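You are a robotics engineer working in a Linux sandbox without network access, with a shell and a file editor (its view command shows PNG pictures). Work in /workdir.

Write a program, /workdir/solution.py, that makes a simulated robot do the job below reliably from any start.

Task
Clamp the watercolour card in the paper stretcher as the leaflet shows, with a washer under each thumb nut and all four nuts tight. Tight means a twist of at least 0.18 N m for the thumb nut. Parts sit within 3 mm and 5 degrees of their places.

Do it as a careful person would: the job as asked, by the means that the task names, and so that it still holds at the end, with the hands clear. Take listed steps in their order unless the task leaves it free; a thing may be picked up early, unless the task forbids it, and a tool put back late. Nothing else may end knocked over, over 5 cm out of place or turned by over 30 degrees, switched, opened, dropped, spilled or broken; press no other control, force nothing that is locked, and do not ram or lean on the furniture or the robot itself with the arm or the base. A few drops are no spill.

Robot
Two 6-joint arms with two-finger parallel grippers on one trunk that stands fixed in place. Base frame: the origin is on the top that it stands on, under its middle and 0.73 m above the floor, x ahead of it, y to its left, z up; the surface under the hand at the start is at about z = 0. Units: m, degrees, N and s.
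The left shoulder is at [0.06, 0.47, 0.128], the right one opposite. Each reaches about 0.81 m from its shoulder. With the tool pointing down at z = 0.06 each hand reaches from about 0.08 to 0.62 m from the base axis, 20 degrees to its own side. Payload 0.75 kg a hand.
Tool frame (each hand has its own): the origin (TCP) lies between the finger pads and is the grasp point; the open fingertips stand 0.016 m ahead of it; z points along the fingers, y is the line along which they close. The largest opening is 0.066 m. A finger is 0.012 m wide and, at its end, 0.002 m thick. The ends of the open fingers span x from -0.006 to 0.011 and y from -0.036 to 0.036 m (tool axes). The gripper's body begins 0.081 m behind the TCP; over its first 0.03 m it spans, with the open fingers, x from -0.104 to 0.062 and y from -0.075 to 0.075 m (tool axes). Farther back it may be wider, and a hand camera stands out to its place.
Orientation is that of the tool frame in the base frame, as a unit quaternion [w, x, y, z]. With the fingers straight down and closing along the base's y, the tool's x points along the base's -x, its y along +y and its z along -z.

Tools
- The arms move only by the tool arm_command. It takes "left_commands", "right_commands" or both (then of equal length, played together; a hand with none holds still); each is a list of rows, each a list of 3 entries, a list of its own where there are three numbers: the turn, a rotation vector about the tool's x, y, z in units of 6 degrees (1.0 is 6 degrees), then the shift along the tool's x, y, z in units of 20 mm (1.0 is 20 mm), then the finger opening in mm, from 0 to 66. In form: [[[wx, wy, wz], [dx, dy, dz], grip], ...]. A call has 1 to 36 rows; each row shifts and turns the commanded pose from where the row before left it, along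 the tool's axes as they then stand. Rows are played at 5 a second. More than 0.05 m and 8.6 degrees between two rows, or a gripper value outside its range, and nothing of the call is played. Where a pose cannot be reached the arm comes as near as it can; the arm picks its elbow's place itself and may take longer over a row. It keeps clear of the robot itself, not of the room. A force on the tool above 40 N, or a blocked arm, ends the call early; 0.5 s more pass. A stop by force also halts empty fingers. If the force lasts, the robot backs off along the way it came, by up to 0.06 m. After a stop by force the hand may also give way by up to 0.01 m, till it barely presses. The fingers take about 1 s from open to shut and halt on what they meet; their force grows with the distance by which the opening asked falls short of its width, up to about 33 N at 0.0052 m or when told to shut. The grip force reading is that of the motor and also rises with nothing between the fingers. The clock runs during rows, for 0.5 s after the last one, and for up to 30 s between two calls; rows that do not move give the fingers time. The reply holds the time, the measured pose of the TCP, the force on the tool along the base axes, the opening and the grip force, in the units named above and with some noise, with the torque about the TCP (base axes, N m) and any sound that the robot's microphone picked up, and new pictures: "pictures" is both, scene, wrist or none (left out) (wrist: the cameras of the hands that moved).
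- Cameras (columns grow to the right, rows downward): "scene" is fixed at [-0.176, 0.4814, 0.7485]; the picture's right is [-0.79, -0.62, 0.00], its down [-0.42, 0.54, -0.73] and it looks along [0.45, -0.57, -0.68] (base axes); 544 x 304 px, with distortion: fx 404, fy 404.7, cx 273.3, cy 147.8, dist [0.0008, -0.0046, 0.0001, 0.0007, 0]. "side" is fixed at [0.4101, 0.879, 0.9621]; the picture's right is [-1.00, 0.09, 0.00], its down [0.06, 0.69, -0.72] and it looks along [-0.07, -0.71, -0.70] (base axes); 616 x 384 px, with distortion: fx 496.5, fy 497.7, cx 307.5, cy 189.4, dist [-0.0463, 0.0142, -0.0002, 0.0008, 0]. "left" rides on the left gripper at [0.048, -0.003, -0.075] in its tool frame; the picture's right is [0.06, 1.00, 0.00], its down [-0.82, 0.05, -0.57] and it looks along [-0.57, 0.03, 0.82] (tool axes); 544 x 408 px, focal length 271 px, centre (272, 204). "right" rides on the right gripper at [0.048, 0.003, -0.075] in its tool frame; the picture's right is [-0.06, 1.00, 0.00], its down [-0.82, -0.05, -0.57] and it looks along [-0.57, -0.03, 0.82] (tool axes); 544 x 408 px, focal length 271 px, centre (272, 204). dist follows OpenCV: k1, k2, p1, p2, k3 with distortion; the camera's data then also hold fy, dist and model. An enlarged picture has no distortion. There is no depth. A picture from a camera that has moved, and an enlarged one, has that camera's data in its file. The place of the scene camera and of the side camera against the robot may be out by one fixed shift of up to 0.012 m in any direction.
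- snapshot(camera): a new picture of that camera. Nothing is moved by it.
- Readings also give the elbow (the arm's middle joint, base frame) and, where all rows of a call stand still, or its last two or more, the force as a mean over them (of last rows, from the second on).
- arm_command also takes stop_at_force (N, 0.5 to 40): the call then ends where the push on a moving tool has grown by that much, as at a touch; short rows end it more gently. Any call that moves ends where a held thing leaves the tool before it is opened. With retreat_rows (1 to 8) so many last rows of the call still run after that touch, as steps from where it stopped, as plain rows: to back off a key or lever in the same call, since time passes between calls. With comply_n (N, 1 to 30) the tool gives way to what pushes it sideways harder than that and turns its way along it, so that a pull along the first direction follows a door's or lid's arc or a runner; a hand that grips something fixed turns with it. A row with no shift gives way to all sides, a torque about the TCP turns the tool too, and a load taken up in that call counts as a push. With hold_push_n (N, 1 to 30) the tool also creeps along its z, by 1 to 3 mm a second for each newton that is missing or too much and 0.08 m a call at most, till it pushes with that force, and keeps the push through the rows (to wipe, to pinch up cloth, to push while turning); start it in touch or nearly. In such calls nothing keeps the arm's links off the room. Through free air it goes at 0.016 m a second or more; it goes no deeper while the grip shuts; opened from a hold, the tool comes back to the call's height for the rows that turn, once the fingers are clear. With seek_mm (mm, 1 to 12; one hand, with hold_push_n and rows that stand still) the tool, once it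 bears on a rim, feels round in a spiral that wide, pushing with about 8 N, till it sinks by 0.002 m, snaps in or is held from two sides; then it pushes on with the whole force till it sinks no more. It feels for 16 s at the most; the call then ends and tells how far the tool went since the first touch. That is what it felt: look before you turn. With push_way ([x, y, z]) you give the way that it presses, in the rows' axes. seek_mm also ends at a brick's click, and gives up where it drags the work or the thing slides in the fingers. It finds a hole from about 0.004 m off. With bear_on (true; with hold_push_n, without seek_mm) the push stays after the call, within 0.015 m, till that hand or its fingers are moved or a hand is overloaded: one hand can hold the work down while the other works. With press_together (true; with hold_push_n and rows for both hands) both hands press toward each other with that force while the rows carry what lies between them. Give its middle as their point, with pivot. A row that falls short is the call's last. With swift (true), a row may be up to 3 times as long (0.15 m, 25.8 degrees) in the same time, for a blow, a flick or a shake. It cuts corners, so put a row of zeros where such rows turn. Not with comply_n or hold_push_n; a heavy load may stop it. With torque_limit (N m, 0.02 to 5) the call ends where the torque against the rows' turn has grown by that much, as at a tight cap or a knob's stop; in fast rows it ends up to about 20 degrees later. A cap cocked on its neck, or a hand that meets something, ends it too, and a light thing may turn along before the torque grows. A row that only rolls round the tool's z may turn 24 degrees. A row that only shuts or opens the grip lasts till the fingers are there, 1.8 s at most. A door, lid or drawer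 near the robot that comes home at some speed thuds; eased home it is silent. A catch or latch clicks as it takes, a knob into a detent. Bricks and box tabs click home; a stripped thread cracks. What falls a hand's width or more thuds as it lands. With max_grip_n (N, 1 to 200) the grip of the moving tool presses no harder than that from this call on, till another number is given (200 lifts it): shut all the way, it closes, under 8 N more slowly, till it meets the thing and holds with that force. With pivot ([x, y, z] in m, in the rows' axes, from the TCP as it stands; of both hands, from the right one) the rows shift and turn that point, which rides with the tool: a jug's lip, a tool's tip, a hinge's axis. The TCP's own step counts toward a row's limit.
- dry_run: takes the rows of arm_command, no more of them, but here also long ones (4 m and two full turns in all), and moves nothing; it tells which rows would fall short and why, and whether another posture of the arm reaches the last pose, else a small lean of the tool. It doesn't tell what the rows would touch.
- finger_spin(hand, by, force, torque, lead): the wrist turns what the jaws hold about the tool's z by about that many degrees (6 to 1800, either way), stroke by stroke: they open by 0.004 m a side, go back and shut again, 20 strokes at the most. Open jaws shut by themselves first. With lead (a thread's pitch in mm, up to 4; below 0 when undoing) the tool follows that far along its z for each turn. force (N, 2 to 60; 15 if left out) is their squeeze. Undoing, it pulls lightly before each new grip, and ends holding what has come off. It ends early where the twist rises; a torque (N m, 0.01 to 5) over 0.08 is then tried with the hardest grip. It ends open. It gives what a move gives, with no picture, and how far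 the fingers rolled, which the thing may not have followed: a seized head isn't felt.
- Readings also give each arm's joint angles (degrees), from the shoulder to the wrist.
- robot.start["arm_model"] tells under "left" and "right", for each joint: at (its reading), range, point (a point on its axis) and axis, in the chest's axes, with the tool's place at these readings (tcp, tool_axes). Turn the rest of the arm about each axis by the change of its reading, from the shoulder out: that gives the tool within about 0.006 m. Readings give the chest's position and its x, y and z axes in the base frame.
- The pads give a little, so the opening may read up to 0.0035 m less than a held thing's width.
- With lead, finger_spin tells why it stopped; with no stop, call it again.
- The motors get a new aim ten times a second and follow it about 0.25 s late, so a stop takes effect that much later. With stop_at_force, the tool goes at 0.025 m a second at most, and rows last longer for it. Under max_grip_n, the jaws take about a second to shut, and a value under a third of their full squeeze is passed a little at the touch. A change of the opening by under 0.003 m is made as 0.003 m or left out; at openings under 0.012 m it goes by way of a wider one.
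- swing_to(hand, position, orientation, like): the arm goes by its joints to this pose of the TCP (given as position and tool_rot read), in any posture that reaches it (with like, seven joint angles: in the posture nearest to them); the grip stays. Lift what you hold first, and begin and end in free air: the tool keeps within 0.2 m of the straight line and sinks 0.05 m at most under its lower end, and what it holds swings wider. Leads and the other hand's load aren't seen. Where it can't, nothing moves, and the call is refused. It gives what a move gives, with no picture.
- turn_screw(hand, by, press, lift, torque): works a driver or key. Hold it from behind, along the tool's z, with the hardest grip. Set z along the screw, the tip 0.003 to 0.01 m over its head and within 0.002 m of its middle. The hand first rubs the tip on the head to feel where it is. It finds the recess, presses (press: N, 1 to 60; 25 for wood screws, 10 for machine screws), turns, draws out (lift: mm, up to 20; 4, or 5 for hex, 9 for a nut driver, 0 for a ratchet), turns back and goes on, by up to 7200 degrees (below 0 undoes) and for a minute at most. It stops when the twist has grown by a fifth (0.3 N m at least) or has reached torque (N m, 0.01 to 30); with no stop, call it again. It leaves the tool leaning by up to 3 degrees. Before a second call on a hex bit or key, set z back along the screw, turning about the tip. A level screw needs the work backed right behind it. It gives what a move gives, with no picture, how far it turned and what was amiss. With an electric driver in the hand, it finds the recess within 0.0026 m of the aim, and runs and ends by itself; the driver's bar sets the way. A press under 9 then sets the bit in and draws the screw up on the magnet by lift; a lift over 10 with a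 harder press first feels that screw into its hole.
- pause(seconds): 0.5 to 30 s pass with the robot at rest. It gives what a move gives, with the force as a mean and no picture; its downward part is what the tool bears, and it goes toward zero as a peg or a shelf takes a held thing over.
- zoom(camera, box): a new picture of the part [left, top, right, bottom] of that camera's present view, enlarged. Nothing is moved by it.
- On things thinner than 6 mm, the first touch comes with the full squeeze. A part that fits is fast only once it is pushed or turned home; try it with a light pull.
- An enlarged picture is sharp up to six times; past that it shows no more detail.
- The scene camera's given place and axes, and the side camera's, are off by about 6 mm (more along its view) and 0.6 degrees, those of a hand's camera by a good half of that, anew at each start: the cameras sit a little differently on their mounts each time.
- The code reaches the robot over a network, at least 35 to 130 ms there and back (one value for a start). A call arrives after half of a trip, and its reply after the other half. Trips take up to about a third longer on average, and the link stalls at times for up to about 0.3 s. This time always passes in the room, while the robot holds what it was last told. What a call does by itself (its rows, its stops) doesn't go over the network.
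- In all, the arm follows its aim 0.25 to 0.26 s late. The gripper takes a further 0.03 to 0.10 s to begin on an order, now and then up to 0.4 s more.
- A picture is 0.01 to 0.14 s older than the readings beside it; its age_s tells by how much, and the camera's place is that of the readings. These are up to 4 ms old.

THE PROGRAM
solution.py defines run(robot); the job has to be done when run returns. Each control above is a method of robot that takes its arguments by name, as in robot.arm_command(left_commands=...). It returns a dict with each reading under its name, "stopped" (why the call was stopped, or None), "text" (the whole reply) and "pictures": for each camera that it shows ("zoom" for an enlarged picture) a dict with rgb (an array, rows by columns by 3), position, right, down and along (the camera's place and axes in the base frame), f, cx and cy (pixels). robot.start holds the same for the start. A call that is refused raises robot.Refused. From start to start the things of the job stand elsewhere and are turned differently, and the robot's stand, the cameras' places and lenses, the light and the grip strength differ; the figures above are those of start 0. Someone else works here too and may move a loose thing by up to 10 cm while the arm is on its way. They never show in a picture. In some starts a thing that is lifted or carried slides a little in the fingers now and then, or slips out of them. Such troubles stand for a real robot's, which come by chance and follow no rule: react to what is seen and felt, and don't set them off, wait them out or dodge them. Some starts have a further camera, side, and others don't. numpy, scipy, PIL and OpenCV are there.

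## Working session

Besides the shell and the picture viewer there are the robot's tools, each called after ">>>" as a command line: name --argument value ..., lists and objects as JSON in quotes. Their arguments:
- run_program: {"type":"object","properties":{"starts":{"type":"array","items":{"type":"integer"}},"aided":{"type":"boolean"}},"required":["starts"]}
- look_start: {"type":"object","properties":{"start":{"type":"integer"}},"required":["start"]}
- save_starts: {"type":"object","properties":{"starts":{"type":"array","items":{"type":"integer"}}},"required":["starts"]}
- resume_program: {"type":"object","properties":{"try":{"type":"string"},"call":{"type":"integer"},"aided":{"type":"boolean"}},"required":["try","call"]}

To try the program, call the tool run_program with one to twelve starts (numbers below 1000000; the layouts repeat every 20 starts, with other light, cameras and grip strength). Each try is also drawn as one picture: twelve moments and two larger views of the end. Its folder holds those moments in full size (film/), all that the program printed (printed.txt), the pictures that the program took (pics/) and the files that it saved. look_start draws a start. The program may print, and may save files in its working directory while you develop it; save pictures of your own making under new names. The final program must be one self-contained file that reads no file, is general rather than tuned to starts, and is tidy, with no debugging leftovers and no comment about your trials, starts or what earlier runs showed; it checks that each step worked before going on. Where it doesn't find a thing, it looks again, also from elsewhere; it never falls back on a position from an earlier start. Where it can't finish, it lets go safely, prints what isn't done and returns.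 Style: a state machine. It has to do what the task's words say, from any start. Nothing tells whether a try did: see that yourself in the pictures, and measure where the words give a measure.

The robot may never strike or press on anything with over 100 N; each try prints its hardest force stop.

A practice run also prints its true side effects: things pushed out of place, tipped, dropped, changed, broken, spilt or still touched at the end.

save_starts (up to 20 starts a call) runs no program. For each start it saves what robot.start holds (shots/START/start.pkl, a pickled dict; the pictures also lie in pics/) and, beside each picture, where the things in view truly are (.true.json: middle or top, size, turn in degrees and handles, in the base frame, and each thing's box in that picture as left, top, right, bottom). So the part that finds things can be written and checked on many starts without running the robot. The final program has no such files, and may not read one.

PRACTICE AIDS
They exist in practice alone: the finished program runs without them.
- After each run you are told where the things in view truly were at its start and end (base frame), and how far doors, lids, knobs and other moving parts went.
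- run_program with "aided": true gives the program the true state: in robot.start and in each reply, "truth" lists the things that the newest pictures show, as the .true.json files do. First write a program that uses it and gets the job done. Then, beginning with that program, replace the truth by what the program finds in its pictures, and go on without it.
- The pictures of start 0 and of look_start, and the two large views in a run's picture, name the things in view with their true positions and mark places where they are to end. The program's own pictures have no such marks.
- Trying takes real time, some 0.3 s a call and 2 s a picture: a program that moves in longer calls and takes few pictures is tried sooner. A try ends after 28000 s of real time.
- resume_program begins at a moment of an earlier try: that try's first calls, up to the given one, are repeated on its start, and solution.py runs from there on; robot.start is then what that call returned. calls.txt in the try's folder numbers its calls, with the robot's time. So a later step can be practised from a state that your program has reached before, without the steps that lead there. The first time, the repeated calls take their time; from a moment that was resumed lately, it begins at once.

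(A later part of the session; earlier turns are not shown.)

```bash
cd /workdir; ls; wc -l dev/src/*
```

```text
__pycache__
dev
pics
runs
shots
solution.py
start0
    56 dev/src/00_head.py
    99 dev/src/10_geometry.py
   193 dev/src/20_shapes.py
   246 dev/src/30_vision.py
   129 dev/src/40_kinematics.py
   217 dev/src/50_arm.py
    42 dev/src/55_room.py
   111 dev/src/58_parts.py
   136 dev/src/60_finding.py
   201 dev/src/70_cell.py
   197 dev/src/72_eyes.py
   161 dev/src/75_plan.py
   175 dev/src/80_hands.py
   147 dev/src/82_card.py
    97 dev/src/85_nuts.py
   184 dev/src/90_job.py
  2391 total
```

```bash
cd /workdir; cat dev/src/00_head.py dev/src/10_geometry.py dev/src/20_shapes.py
```

```text
"""Clamp the watercolour card in the paper stretcher."""

from contextlib import suppress
from functools import lru_cache
from itertools import product

import cv2
import numpy as np
from scipy.spatial.transform import Rotation

# Sizes of the kit (m).
SKIN = 0.0003
BOARD_TOP = 0.012
BOARD_HALF = (0.16, 0.41)
BASE_HALF = (0.100, 0.130)
BASE_TOP = 0.036
BASE_THICK = 0.018
RECESS_HALF = (0.077, 0.108)
STUD_RADIUS = 0.003
STUD_HEIGHT = 0.033
LONG_SPAN = 0.226
SHORT_SPAN = 0.164
STUDS = np.array([[x * SHORT_SPAN / 2, y * LONG_SPAN / 2, 0.0] for x in (-1, 1) for y in (-1, 1)])
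BAR_WIDTH = 0.026
BAR_THICK = 0.016
BAR_HOLE = 0.0035
BEVEL = 0.00012
LAP_PLAY = 0.0005
CARD_HALF = (0.074, 0.105)
CARD_THICK = 0.002
WASHER_RADIUS = 0.010
WASHER_HOLE = 0.0035
WASHER_THICK = 0.004
NUT_RADIUS = 0.01265
NUT_BOSS = 0.0076
NUT_HOLE = 0.0031
NUT_HEIGHT = 0.016
NUT_HEAD = 0.011
THREAD_LENGTH = 0.006
SEATED = 0.003

# The robot.
GAMMA = 1.35
WAIST_INWARD = 75.5
WAIST_OUTWARD = 60.0
WIDE_OPEN = 0.066
FULL_SQUEEZE = 200
TIP = 0.016
TIP_SEEN = 0.0172
TIP_WIDTH = 0.010
TIP_MIDDLE = 0.003
FINGER_ROOM = 0.012
HOVER = 0.03
LENS = (0.048, 0.0, -0.075)


# ---------------------------------------------------------------- geometry

AHEAD, LEFT, UP = np.eye(3)
DOWNWARD = np.diag([-1.0, 1.0, -1.0])


def unit(v):
    v = np.asarray(v, float)
    return v / max(np.linalg.norm(v), 1e-12)


def turn(vector):
    """Rotation matrix of a rotation vector in radians."""
    return cv2.Rodrigues(np.asarray(vector, float))[0]


def about(axis, degrees):
    return turn(unit(axis) * np.radians(degrees))


def rotvec(matrix):
    sine = np.array([matrix[2, 1] - matrix[1, 2], matrix[0, 2] - matrix[2, 0], matrix[1, 0] - matrix[0, 1]]) / 2
    cosine = (np.trace(matrix) - 1) / 2
    if cosine < -0.9:
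        return Rotation.from_matrix(matrix).as_rotvec()
    return unit(sine) * np.arctan2(np.linalg.norm(sine), cosine)


def angle_between(a, b):
    return np.degrees(np.arccos(np.clip(unit(a) @ unit(b), -1, 1)))


def swing(a, b):
    """The least rotation that takes direction a to direction b."""
    axis = np.cross(a, b)
    if np.linalg.norm(axis) < 1e-9:
        axis = np.cross(a, [0.3, 0.5, 0.8])
    return about(axis, angle_between(a, b))


def leaning(yaw, pitch=0.0, roll=0.0):
    """Axes of a tool that points down, turned by yaw, then tipped toward its camera and to its side."""
    return about(UP, yaw) @ DOWNWARD @ about(LEFT, pitch) @ about(AHEAD, roll)


def pose(position=(0, 0, 0), axes=None):
    matrix = np.eye(4)
    matrix[:3, 3] = position
    if axes is not None:
        matrix[:3, :3] = axes
    return matrix


def inverse(matrix):
    return pose(-matrix[:3, :3].T @ matrix[:3, 3], matrix[:3, :3].T)


def apply(matrix, points):
    return np.asarray(points, float) @ matrix[:3, :3].T + matrix[:3, 3]


def moved(matrix, step):
    """The pose turned about its own origin by step[:3] and shifted by step[3:] (outer axes)."""
    return pose(matrix[:3, 3] + step[3:], turn(step[:3]) @ matrix[:3, :3])


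def shifted(matrix, shift):
    return pose(matrix[:3, 3] + shift, matrix[:3, :3])


def difference(a, b):
    """The step for which moved(b, step) is a."""
    return np.r_[rotvec(a[:3, :3] @ b[:3, :3].T), a[:3, 3] - b[:3, 3]]


def between(start, end, stride, degrees):
    """Poses on the straight way from start (left out) to end, at most a stride and an angle apart."""
    step = difference(end, start)
    count = max(np.linalg.norm(step[3:]) / stride, np.degrees(np.linalg.norm(step[:3])) / degrees)
    return [moved(start, step * share) for share in np.linspace(0, 1, int(count) + 2)[1:]]


def heading(vector):
    return np.degrees(np.arctan2(vector[1], vector[0]))


def wrap(degrees, period=360):
    return (degrees + period / 2) % period - period / 2


def spread(degrees, metres, origin=None, pivot=None):
    """Covariance of a pose at origin that may turn about pivot and may shift."""
    sigma = np.r_[np.radians(np.broadcast_to(degrees, 3)), np.broadcast_to(metres, 3)]
    carry = np.eye(6)
    if pivot is not None:
        carry[3:, :3] = np.cross(np.eye(3), np.asarray(origin) - pivot).T
    return carry @ np.diag(sigma ** 2) @ carry.T


# ---------------------------------------------------------------- shapes of the parts

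class Shape:
    """A rigid thing as points on its edges, and as boxes and upright cylinders that hide things.

    Each point carries the normals of the two faces that meet there.
    """

    def __init__(self, colour):
        self.colour = colour
        self.points = np.zeros((0, 3))
        self.first = np.zeros((0, 3))
        self.second = np.zeros((0, 3))
        self.weights = np.zeros(0)
        self.boxes = []
        self.cylinders = []

    def add(self, points, first, second, weight):
        count = len(points)
        self.points = np.r_[self.points, points]
        self.first = np.r_[self.first, np.broadcast_to(first, (count, 3))]
        self.second = np.r_[self.second, np.broadcast_to(second, (count, 3))]
        self.weights = np.r_[self.weights, [weight] * count]

    def line(self, start, end, first, second, pitch, weight=1.0):
        start, end = np.array(start, float), np.array(end, float)
        count = max(1, round(np.linalg.norm(end - start) / pitch))
        share = (np.arange(count)[:, None] + 0.5) / count
        self.add(start + share * (end - start), first, second, weight)

    def ring(self, centre, radius, facing, count, hole=False, weight=1.0):
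        angles = 2 * np.pi * (np.arange(count) + 0.5) / count
        outward = np.c_[np.cos(angles), np.sin(angles), np.zeros(count)]
        self.add(centre + radius * outward, facing * UP, -outward if hole else outward, weight)

    def prism(self, outline, half_width, pitch, foot=1.0):
        """The edges of an anticlockwise outline in (x, z), drawn out along y."""
        corners = [np.array([x, 0.0, z]) for x, z in outline]
        side = np.array([0.0, 1.0, 0.0])
        for before, here, after in zip(corners[-1:] + corners, corners, corners[1:] + corners[:1]):
            last, face = np.cross(unit(here - before), -side), np.cross(unit(after - here), -side)
            for sign in (-1, 1):
                offset = sign * half_width * side
                self.line(here + offset, after + offset, face, sign * side, pitch,
                          foot if face[2] < -0.5 else 1.0)
            if last @ (after - here) < 0:
                self.line(here - half_width * side, here + half_width * side, last, face,
                          min(pitch, half_width / 4), foot if min(last[2], face[2]) < -0.5 else 1.0)

    def box(self, centre, half):
        self.boxes.append((np.array(centre, float), np.array(half, float)))

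    def hides(self, eye, points):
        """Which points lie behind the solid as seen from the eye (all in the shape's frame)."""
        way = points - eye
        way = np.where(np.abs(way) < 1e-9, 1e-9, way)
        hidden = np.zeros(len(points), bool)
        for centre, half in self.boxes:
            low, high = (centre - half + SKIN - eye) / way, (centre + half - SKIN - eye) / way
            enter, leave = np.minimum(low, high).max(1), np.maximum(low, high).min(1)
            hidden |= (enter < leave) & (enter < 1) & (leave > 0)
        for x, y, radius, bottom, top, _ in self.cylinders:
            start = eye[:2] - (x, y)
            square = (way[:, :2] ** 2).sum(1)
            middle = -(way[:, :2] @ start) / square
            room = middle ** 2 - (start @ start - (radius - SKIN) ** 2) / square
            half = np.sqrt(np.maximum(room, 0))
            low, high = (bottom + SKIN - eye[2]) / way[:, 2], (top - SKIN - eye[2]) / way[:, 2]
            enter = np.maximum(middle - half, np.minimum(low, high))
            leave = np.minimum(middle + half, np.maximum(low, high))
            hidden |= (room > 0) & (enter < leave) & (enter < 1) & (leave > 0)
        return hidden

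    def edges(self, eye):
        """The edge points that the eye sees: place, direction, way into the face, and kind."""
        sight = eye - self.points
        sight /= np.linalg.norm(sight, axis=1)[:, None]
        one, two = (self.first * sight).sum(1), (self.second * sight).sum(1)
        inward = -np.where((one > two)[:, None], self.second, self.first)
        crease = np.minimum(one, two) > 0.03
        keep = np.maximum(one, two) > 0.1
        found = [self.points, np.cross(self.first, self.second), inward, crease, self.weights]
        found = [part[keep] for part in found]
        for x, y, radius, bottom, top, outlined in self.cylinders:
            flat = np.r_[eye[:2] - (x, y), 0.0]
            if not outlined or np.linalg.norm(flat) < 1.5 * radius:
                continue
            count = max(2, round((top - bottom) / 0.002))
            heights = bottom + (top - bottom) * (np.arange(count) + 0.5) / count
            for sign in (-1, 1):
                out = turn(sign * UP * np.arccos(radius / np.linalg.norm(flat))) @ unit(flat)
                extra = [np.array([x, y, 0.0]) + radius * out + heights[:, None] * UP,
                         np.tile(UP, (count, 1)), np.tile(-out, (count, 1)),
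                         np.zeros(count, bool), np.ones(count)]
                found = [np.concatenate(pair) for pair in zip(found, extra)]
        found[3] = found[3] | self.hides(eye, 2 * (found[0] - 0.001 * found[2]) - eye)
        seen = ~self.hides(eye, found[0])
        return [part[seen] for part in found]


def slab_shape(half, top, bottom, colour, pitch, foot=0.3):
    shape = Shape(colour)
    shape.prism([(-half[0], bottom), (half[0], bottom), (half[0], top), (-half[0], top)], half[1], pitch, foot)
    shape.box([0, 0, (top + bottom) / 2], [half[0], half[1], (top - bottom) / 2])
    return shape


def base_shape():
    """Origin in the middle of the top face, the long side along y."""
    shape = slab_shape(BASE_HALF, 0.0, -BASE_THICK, "wood", 0.005)
    shape.boxes = []
    shape.box([0, 0, -BASE_THICK / 2 - CARD_THICK], [*BASE_HALF, BASE_THICK / 2 - CARD_THICK])
    for x, y, _ in STUDS:
        shape.cylinders.append((x, y, STUD_RADIUS, 0.0, STUD_HEIGHT, False))
    return shape


def bar_shape(span, colour, tabs):
    """Origin in the middle, the holes along x; tabs is +1 with the end tabs flush on top, else -1."""
    end, step, half = span / 2 + BAR_WIDTH / 2, span / 2 - BAR_WIDTH / 2 - LAP_PLAY, BAR_THICK / 2
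    outline = [(-end, -half), (end, -half), (end, 0), (step, 0), (step, half),
               (-step, half), (-step, 0), (-end, 0)]
    if tabs > 0:
        outline = [(-x, -z) for x, z in outline]
    shape = Shape(colour)
    shape.prism(outline, BAR_WIDTH / 2 - BEVEL, 0.005, 0.4)
    shape.box([0, 0, 0], [step, BAR_WIDTH / 2, half])
    shape.box([0, 0, tabs * half / 2], [end, BAR_WIDTH / 2, half / 2])
    for x in (-span / 2, span / 2):
        for facing in (-1, 1):
            centre = np.array([x, 0, (tabs + facing) * half / 2])
            shape.ring(centre, BAR_HOLE, facing, 14, hole=True)
    return shape


def nut_shape():
    """Origin in the middle of its height, the boss downward."""
    shape = Shape("brass")
    top, neck = NUT_HEIGHT / 2, NUT_HEIGHT / 2 - NUT_HEAD
    shape.ring(top * UP, NUT_RADIUS, 1, 48)
    shape.ring(neck * UP, NUT_RADIUS, -1, 48, weight=0.7)
    shape.ring(-top * UP, NUT_BOSS, -1, 28, weight=0.7)
    shape.ring(top * UP, NUT_HOLE, 1, 20, hole=True)
    shape.ring(-top * UP, NUT_HOLE, -1, 20, hole=True)
    shape.cylinders = [(0, 0, NUT_RADIUS, neck, top, True), (0, 0, NUT_BOSS, -top, neck, True)]
    return shape


def washer_shape():
    shape = Shape("dark")
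    half = WASHER_THICK / 2
    for facing in (-1, 1):
        shape.ring(facing * half * UP, WASHER_RADIUS, facing, 48)
        shape.ring(facing * half * UP, WASHER_HOLE, facing, 20, hole=True, weight=0.5)
    shape.cylinders = [(0, 0, WASHER_RADIUS, -half, half, True)]
    return shape


def finger_edges(gap, side):
    """In the tool's frame: the two corners of a fingertip, and the ways its outline runs back from them."""
    near, far = np.array([0.0083, side * gap / 2, TIP_SEEN]), np.array([-0.0017, side * gap / 2, TIP_SEEN])
    return near, far, np.array([0.2, side * 0.44, -1.0]), np.array([-0.36, side * 0.1, -1.0])


def fingers_shape(gap):
    shape = Shape("black")
    for side in (-1, 1):
        near, far, back, inner = finger_edges(gap, side)
        corner = near + side * 0.00146 * LEFT
        pad = unit([0, -side, -0.1])
        shape.line(near, far, pad, UP, 0.0005)
        shape.line(corner, corner + 0.02 * back, unit([1, 0, 0.2]), unit([0, side, 0.44]), 0.001)
        shape.line(far, far + 0.045 * inner, pad, unit([-1, 0, 0.36]), 0.002)
    return shape


@lru_cache(64)
def hand_cloud(gap):
    """Points all over the gripper in the tool's frame, and how much room each stands for."""
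    points, pads = [], []
    for depth in (0, 0.002, 0.005, 0.009, 0.014, 0.02, 0.028, 0.038, 0.05, 0.065, 0.08):
        for x in np.linspace(-0.002 - 0.36 * depth, 0.0085 + 0.3 * depth, 4):
            for y in (0.1 * depth, 0.002 + 0.44 * depth):
                points += [(x, side * (gap / 2 + y), TIP - depth) for side in (-1, 1)]
                pads += [0.06 * depth] * 2
    for z in (-0.081, -0.111):
        for x in np.linspace(-0.104, 0.062, 10):
            for y in np.linspace(-0.075, 0.075, 9):
                points.append((x, y, z))
                pads.append(0.007)
    return np.array(points), np.array(pads)
```

```bash
cd /workdir; cat dev/src/30_vision.py dev/src/40_kinematics.py
```

```text
# ---------------------------------------------------------------- pictures

def ramp(value, low, high):
    return np.clip((value - low) / (high - low), 0, 1)


def white_gains(rgb):
    """Channel gains that make the bright, nearly neutral pixels of a picture grey."""
    pixels = rgb[::3, ::3].reshape(-1, 3).astype(float) + 2
    tint = np.log(pixels[:, ::2] / pixels[:, 1:2])
    pale = (np.abs(tint).max(1) < 0.2) & (pixels[:, 1] > 130) & (pixels.max(1) < 245)
    if pale.sum() < 300:
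        return None
    red, blue = np.exp(-np.median(tint[pale], 0))
    return np.array([red, 1.0, blue])


class View:
    """A picture with its camera's pose, and a likelihood map for each colour of the kit."""

    def __init__(self, picture, gains, camera=None):
        rgb = np.asarray(picture["rgb"])
        self.focal = np.array([picture["f"], picture.get("fy", picture["f"])], float)
        self.centre = np.array([picture["cx"], picture["cy"]], float) - 0.5
        if picture.get("dist") is not None:
            lens = np.array([[self.focal[0], 0, self.centre[0]], [0, self.focal[1], self.centre[1]], [0, 0, 1]])
            rgb = cv2.undistort(rgb, lens, np.asarray(picture["dist"], float))
        self.camera = picture_pose(picture) if camera is None else camera
        self.glare = ramp(rgb.max(2).astype(np.float32), 235, 250)
        self.image = cv2.GaussianBlur(rgb.astype(np.float32), (0, 0), 0.6) * gains.astype(np.float32)
        self.height, self.width = rgb.shape[:2]
        self.blind = np.zeros((self.height, self.width), np.uint8)
        self.maps = {}

    def likely(self, colour):
        if colour not in self.maps:
            self.maps[colour] = self.colour_map(colour).astype(np.float32)
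        return self.maps[colour]

    def colour_map(self, colour):
        soft = cv2.GaussianBlur(self.image, (0, 0), 0.7) + 5
        level = soft.max(2)
        red, blue = np.log(soft[..., 0] / soft[..., 1]), np.log(soft[..., 2] / soft[..., 1])
        if colour == "green":
            return ramp(-red - blue, 0.17, 0.33) * ramp(-red, 0.1, 0.25)
        if colour == "red":
            return ramp(red + 0.4 * blue, 0.25, 0.42)
        if colour == "wood":
            return ramp(red - blue, 0.14, 0.3) * ramp(red + 0.4 * blue, 0.42, 0.25)
        if colour == "brass":
            return ramp(-blue, 0.35, 0.7) * ramp(red, 0.65, 0.5)
        if colour == "board":
            return ramp(blue - red, 0.04, 0.11) * ramp(-red - blue, 0.33, 0.17)
        if colour == "white":
            neutral = ramp(np.abs(red - blue), 0.25, 0.15) * ramp(blue - red, 0.13, 0.07) * ramp(level, 60, 100)
            return np.maximum(neutral, self.glare * ramp(red - blue, 0.2, 0.1))
        if colour == "dark":
            return ramp(np.log(level) + 2.5 * np.minimum(np.hypot(red, blue), 0.25), 5.6, 3.0)
        if colour == "black":
            return ramp(level, 90, 55)
        return np.ones_like(level)

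    def sides(self, colour, lines):
        """Along lines of pixels: how likely the colour is just before and just after each of them."""
        inside = self.sample(self.likely(colour), lines)
        before, after = (inside[:, :-6] + inside[:, 1:-5]) / 2, (inside[:, 5:-1] + inside[:, 6:]) / 2
        if colour == "dark":
            return ramp(before, 0.15, 0.3), ramp(before - after, 0.06, 0.01)
        if colour == "brass":
            return np.maximum(before, self.sample(self.glare, lines[:, :-6])), after
        return before, after

    def project(self, points):
        local = apply(inverse(self.camera), points)
        return self.centre + self.focal * local[..., :2] / np.maximum(local[..., 2:], 1e-3)

    def ray(self, pixels):
        flat = (np.asarray(pixels, float) - self.centre) / self.focal
        return np.concatenate([flat, np.ones_like(flat[..., :1])], -1) @ self.camera[:3, :3].T

    def on_plane(self, pixels, height):
        rays = self.ray(pixels)
        return self.camera[:3, 3] + rays * (height - self.camera[2, 3]) / np.minimum(rays[..., 2:], -1e-3)

    def shows(self, pixels, margin=3):
        inside = ((pixels >= margin) & (pixels <= (self.width - 1 - margin, self.height - 1 - margin))).all(-1)
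        spots = np.where(inside[..., None], np.round(pixels), 0).astype(int)
        return inside & (self.blind[spots[..., 1], spots[..., 0]] == 0)

    def sample(self, plane, pixels):
        pixels = np.clip(pixels, -1e4, 1e4).astype(np.float32)
        return cv2.remap(plane, pixels[..., 0], pixels[..., 1], cv2.INTER_LINEAR,
                         borderMode=cv2.BORDER_REPLICATE)


def picture_pose(picture):
    axes = np.array([picture["right"], picture["down"], picture["along"]], float).T
    return pose(picture["position"], Rotation.from_matrix(axes).as_matrix())


class Trace:
    """The edges that a view offers near the outline of a shape: a few candidates for each point."""

    CANDIDATES = 3

    def __init__(self, view, shape, offset, origin, reach, others):
        self.view = view
        eye, place = view.camera[:3, 3], origin @ offset
        points, along, inward, crease, weights = shape.edges(apply(inverse(place), eye))
        world = apply(place, points)
        pixels = view.project(world)
        keep = view.shows(pixels) & (apply(inverse(view.camera), world)[:, 2] > 0.01)
        for other, other_place in others:
            back = inverse(other_place)
            keep &= ~other.hides(apply(back, eye), apply(back, world))
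        self.points, self.weights = apply(offset, points[keep]), weights[keep]
        if not keep.any():
            return
        pixels, crease = pixels[keep], crease[keep]
        tangent = view.project(apply(place, points[keep] + 1e-4 * along[keep])) - pixels
        tangent /= np.linalg.norm(tangent, axis=1)[:, None] + 1e-12
        normal = tangent[:, ::-1] * (1, -1)
        into = view.project(apply(place, points[keep] + 1e-4 * inward[keep])) - pixels
        normal *= np.where((into * normal).sum(1) > 0, -1, 1)[:, None]
        steps = np.arange(-reach - 3, reach + 4)
        lines = pixels[:, None] + steps[None, :, None] * normal[:, None]
        profile = sum(view.sample(view.image, lines + side * tangent[:, None]) for side in (-1, 0, 1)) / 3
        before, after = view.sides(shape.colour, lines)
        contrast = (np.linalg.norm(profile[:, 4:-2] - profile[:, 2:-4], axis=2)
                    / (np.linalg.norm(profile[:, 3:-3], axis=2) + 40))
        light = profile ** GAMMA
        slope = np.linalg.norm(light[:, 4:-2] - light[:, 2:-4], axis=2)
        score = np.sqrt(np.minimum(contrast, 0.3) / 0.3) * ramp(contrast, 0.015, 0.04) * before
        score *= np.where(crease[:, None], 0.6 + 0.4 * after, 1 - 0.85 * after)
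        score *= view.shows(lines[:, 3:-3], 1)
        peak = (slope[:, 1:-1] >= slope[:, :-2]) & (slope[:, 1:-1] > slope[:, 2:])
        score = score[:, 1:-1] * peak
        best = np.argsort(-score, 1)[:, :self.CANDIDATES]
        left, middle, right = (np.take_along_axis(slope, best + k, 1) for k in range(3))
        fine = np.clip(0.5 * (left - right) / np.minimum(left - 2 * middle + right, -1e-6), -0.5, 0.5)
        self.normal = normal
        self.scores = np.take_along_axis(score, best, 1)
        self.targets = (pixels * normal).sum(1)[:, None] + best + 1 - reach + fine

    def match(self, place, width):
        """For each point: the miss in pixels, how much it counts, and its change with the pose."""
        view = self.view
        world = apply(place, self.points)
        local = apply(inverse(view.camera), world)
        depth = np.maximum(local[:, 2], 1e-3)
        pixels = view.centre + view.focal * local[:, :2] / depth[:, None]
        misses = self.targets - (pixels * self.normal).sum(1)[:, None]
        trust = self.scores * np.exp(-0.5 * (misses / width) ** 2)
        best = trust.argmax(1)[:, None]
        scaled = self.normal * view.focal / depth[:, None]
        pull = np.c_[scaled, -(scaled * local[:, :2]).sum(1) / depth] @ view.camera[:3, :3].T
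        slopes = np.c_[np.cross(world - place[:3, 3], pull), pull]
        return (np.take_along_axis(misses, best, 1)[:, 0],
                np.take_along_axis(trust, best, 1)[:, 0] * self.weights, slopes)


class Fit:
    """The pose of a shape that brings its edges onto those of some views, given a guess and its spread.

    Others are shapes that stand in the way; riders are fixed to the shape, and their edges count too.
    Support is the share of the edges that were found; weakest is that share in the worst direction.
    """

    POINTS_ALIKE = 8.0

    def __init__(self, views, shape, guess, covariance, reaches=(10, 5, 3), others=(), riders=()):
        self.place, self.support, self.weakest, self.count = guess, 0.0, 0.0, 0
        self.information = np.zeros((6, 6))
        prior, pieces = np.linalg.inv(covariance), [(shape, np.eye(4)), *riders]
        for reach in reaches:
            placed = [(piece, self.place @ offset) for piece, offset in pieces]
            traces = [Trace(view, *piece, self.place, reach, [*others, *placed[:index], *placed[index + 1:]])
                      for view in views for index, piece in enumerate(pieces)]
            traces = [trace for trace in traces if len(trace.points)]
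            self.count = sum(len(trace.points) for trace in traces)
            if self.count < 6:
                self.support = self.weakest = 0.0
                break
            for width in np.array([0.6, 0.45, 0.3, 0.25]) * reach:
                misses, trust, slopes = self.match(traces, width)
                weights = trust / (self.POINTS_ALIKE * (0.4 * max(width, 0.8)) ** 2)
                self.information = slopes.T @ (slopes * weights[:, None])
                pull = slopes.T @ (weights * misses) + prior @ difference(guess, self.place)
                self.place = moved(self.place, np.linalg.solve(self.information + prior, pull))
            weights = np.concatenate([trace.weights for trace in traces])
            met = np.minimum(2 * self.match(traces, 0.9)[1], weights)
            offered, found = (slopes[:, 3:].T @ (slopes[:, 3:] * share[:, None]) for share in (weights, met))
            self.support = met.sum() / weights.sum()
            self.weakest = np.linalg.eigvals(np.linalg.solve(offered + 1e4 * np.eye(3), found)).real.min()
        self.covariance = np.linalg.inv(self.information + prior)

    def match(self, traces, width):
        return [np.concatenate(part) for part in zip(*(trace.match(self.place, width) for trace in traces))]


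def overlap(view, shape, place, others=()):
    """How well the shape's silhouette and its colour cover each other near its outline, from 0 to 1."""
    pixels = view.project(apply(place, shape.points))
    margin = 0.004 * view.focal[0] / np.linalg.norm(place[:3, 3] - view.camera[:3, 3]) + 2
    low = np.maximum(pixels.min(0) - margin, 0)
    high = np.minimum(pixels.max(0) + margin, (view.width, view.height))
    if (high - low).min() < 4:
        return 0.0
    step = max(1.0, np.sqrt(np.prod(high - low) / 4000))
    grid = np.stack(np.meshgrid(*(np.arange(a, b, step) for a, b in zip(low, high))), -1)
    eye = view.camera[:3, 3]
    rays = view.ray(grid.reshape(-1, 2))

    def covered(solid, at, ends):
        return solid.hides(apply(inverse(at), eye), apply(inverse(at), ends)).reshape(grid.shape[:2])

    inside = covered(shape, place, eye + 2 * rays)
    counted = (cv2.distanceTransform(np.uint8(~inside), cv2.DIST_L2, 3) <= margin / step + 0.5) & view.shows(grid)
    for other, other_place in others:
        counted &= ~covered(other, other_place, view.on_plane(grid.reshape(-1, 2), place[2, 3]))
    colour = view.sample(view.likely(shape.colour), grid)
    if shape.colour == "brass":
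        colour = np.maximum(colour, inside * view.sample(view.glare, grid))
    return float(np.minimum(inside, colour)[counted].sum() / (np.maximum(inside, colour)[counted].sum() + 1))


def slide_onto(view, shape, place, reach):
    """The pose shifted across the line of sight to where the shape's outline meets its colour best."""
    points, _, inward, crease, _ = shape.edges(apply(inverse(place), view.camera[:3, 3]))
    pixels = view.project(apply(place, points))
    keep = ~crease & (np.abs(pixels - view.centre) < view.centre + reach).all(1)
    if keep.sum() < 6:
        return place
    pixels = pixels[keep]
    into = view.project(apply(place, points[keep] + 1e-4 * inward[keep])) - pixels
    into *= 4 / (np.linalg.norm(into, axis=1)[:, None] + 1e-12)
    plane = cv2.GaussianBlur(view.likely(shape.colour), (0, 0), 2.5)
    grid = np.arange(-reach, reach + 1, 3)
    shifts = np.stack(np.meshgrid(grid, grid), -1).reshape(-1, 2)
    spots = pixels[None] + shifts[:, None]
    gain = (view.sample(plane, spots + into) - view.sample(plane, spots - into)) * view.shows(spots)
    best = shifts[(gain.sum(1) - 0.002 * len(pixels) * np.linalg.norm(shifts, axis=1) / 3).argmax()]
    depth = np.median(apply(inverse(view.camera), apply(place, points[keep]))[:, 2])
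    return shifted(place, view.camera[:3, :2] @ (best * depth / view.focal))


# ---------------------------------------------------------------- kinematics and calibration

class Chain:
    """Closed-form kinematics of a waist, two links and a spherical wrist, without any errors."""

    def __init__(self, model, chest):
        points = np.array(model["point"], float)
        self.shoulder = points[1] + chest
        self.upper = np.linalg.norm(points[3] - points[1])
        self.fore = np.linalg.norm(points[5] - points[3])
        self.hand = np.linalg.norm(model["tcp"] - points[5])
        self.side = np.sign(self.shoulder[1])
        waist = sorted([-self.side * WAIST_INWARD, self.side * WAIST_OUTWARD])
        self.limits = np.radians([waist, (-60, 79), (10, 150), (-130, 130), (14, 124), (-172, 172)])

    def frames(self, joints):
        """The axes of the upper arm, the forearm, the wrist and the tool."""
        upper = turn(joints[0] * UP) @ turn(joints[1] * LEFT)
        fore = upper @ turn(joints[2] * LEFT)
        wrist = fore @ turn(joints[3] * UP) @ turn(joints[4] * LEFT)
        return upper, fore, wrist, wrist @ turn(joints[5] * UP)

    def forward(self, joints):
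        upper, fore, _, tool = self.frames(joints)
        return pose(self.shoulder + self.upper * upper[:, 2] + self.fore * fore[:, 2] + self.hand * tool[:, 2], tool)

    def solve(self, tool):
        """The joints for a pose or a stack of poses, elbow up; past its reach, those of a straight arm."""
        x, y, z = (tool[..., :3, 3] - self.hand * tool[..., :3, 2] - self.shoulder).T
        waist = np.arctan2(y, x)
        bend = np.arccos(np.minimum(1, (x * x + y * y + z * z - self.upper ** 2 - self.fore ** 2)
                                    / (2 * self.upper * self.fore)))
        lift = np.arctan2(np.hypot(x, y), z) - np.arctan2(self.fore * np.sin(bend), self.upper + self.fore * np.cos(bend))
        x, y, z = np.moveaxis(tool[..., :3, :3].T, 1, 0)
        x, y = np.cos(waist) * x + np.sin(waist) * y, np.cos(waist) * y - np.sin(waist) * x
        x, z = np.cos(lift + bend) * x - np.sin(lift + bend) * z, np.cos(lift + bend) * z + np.sin(lift + bend) * x
        return np.array([waist, lift, bend, np.arctan2(y[2], x[2]), np.arccos(np.clip(z[2], -1, 1)),
                         np.arctan2(z[1], -z[0])]).T

    def room(self, joints):
        """How many degrees the joints stay from their nearest limit."""
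        return np.degrees(np.minimum(joints - self.limits[:, 0], self.limits[:, 1] - joints).min(-1))

    def strain(self, joints):
        """How awkward a posture is: a nearly straight elbow, a joint near its limit, a twisted wrist."""
        _, _, elbow, twist, _, roll = np.degrees(joints).T
        room = self.room(joints)
        return np.where(room < 1, np.inf, 0.4 * np.maximum(0, 45 - elbow) + 0.6 * np.maximum(0, 10 - room)
                        + 0.03 * np.abs(twist) + 0.02 * np.abs(roll))

    def levers(self, joints):
        """The lever of the hand's weight about each joint."""
        upper, fore, wrist, _ = self.frames(joints)
        hand = 0.5 * self.hand * np.array([-wrist[1, 2], wrist[0, 2], 0])
        elbow = hand @ upper[:, 1] + self.fore * np.sin(joints[1] + joints[2])
        return np.array([0, elbow + self.upper * np.sin(joints[1]), elbow, hand @ fore[:, 2], hand @ wrist[:, 1], 0])


class Calibration:
    """Where hand and camera truly are, learned from sightings of the stretcher's base and of the fingers.

    The unknowns are the joints' offsets, their sag, the arm's mounting and the camera's mounting.
    """

    SIGMA = np.r_[np.radians([1.5, 1, 1, 3, 2, 3]), np.radians([0.01, 0.3, 0.3, 2, 2, 0.01]),
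                  np.radians([0.4, 0.4, 3]), 0.02, 0.02, 0.004, np.radians([0.5] * 3), [0.004] * 3]

    def __init__(self, chain, lens):
        self.chain, self.lens = chain, lens
        self.errors = np.zeros(len(self.SIGMA))
        self.covariance = np.diag(self.SIGMA ** 2)

    def mounting(self, errors):
        return moved(pose(self.chain.shoulder), errors[12:18]) @ pose(-self.chain.shoulder)

    def eye(self, errors=None):
        """The camera's pose in the tool's frame."""
        return moved(self.lens, (self.errors if errors is None else errors)[18:])

    def tool(self, joints, errors=None):
        errors = self.errors if errors is None else errors
        bent = joints + errors[:6] + errors[6:12] * self.chain.levers(joints)
        return self.mounting(errors) @ self.chain.forward(bent)

    def joints(self, tool):
        bent = self.chain.solve(inverse(self.mounting(self.errors)) @ tool) - self.errors[:6]
        return bent - self.errors[6:12] * self.chain.levers(bent)

    def expected(self, joints, place, errors):
        """A thing's pose before the camera; with no joints, its place is given in the tool's frame."""
        holder = np.eye(4) if joints is None else self.tool(joints, errors)
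        return inverse(holder @ self.eye(errors)) @ place

    def slopes(self, joints, place):
        here = self.expected(joints, place, self.errors)
        return np.array([difference(self.expected(joints, place, self.errors + step), here) / 1e-6
                         for step in 1e-6 * np.eye(len(self.errors))]).T

    def doubt(self, joints, place):
        """The covariance with which a thing in a known place shows, in that place's outer axes."""
        back = np.kron(np.eye(2), place[:3, :3] @ self.expected(joints, place, self.errors)[:3, :3].T)
        slopes = back @ self.slopes(joints, place)
        return slopes @ self.covariance @ slopes.T

    def sighting(self, joints, place, camera, fit):
        """The fit of a thing whose place is known, as seen from the camera, with its weight."""
        into = np.kron(np.eye(2), camera[:3, :3].T)
        noise = into @ np.linalg.inv(fit.information + np.eye(6)) @ into.T + spread(0.05, 0.0002)
        return joints, place, inverse(camera) @ fit.place, np.linalg.inv(noise)

    def learn(self, sightings):
        """Solves for the errors. Sightings that disagree count less; the newest is believed at first."""
        slopes = [self.slopes(joints, place) for joints, place, _, _ in sightings]
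        for believed in (len(sightings) - 1, None, None, None):
            normal, pull = np.diag(self.SIGMA ** -2), -self.errors / self.SIGMA ** 2
            for index, (slope, (joints, place, seen, weight)) in enumerate(zip(slopes, sightings)):
                miss = difference(seen, self.expected(joints, place, self.errors))
                weighted = slope.T @ weight / (1 if index == believed else 1 + miss @ weight @ miss / 12)
                normal, pull = normal + weighted @ slope, pull + weighted @ miss
            self.covariance = np.linalg.inv(normal)
            self.errors = self.errors + self.covariance @ pull

    def miss(self, sighting):
        """How far a sighting is from what is expected, in standard deviations."""
        joints, place, seen, weight = sighting
        miss = difference(seen, self.expected(joints, place, self.errors))
        return np.sqrt(miss @ weight @ miss / 6)
```

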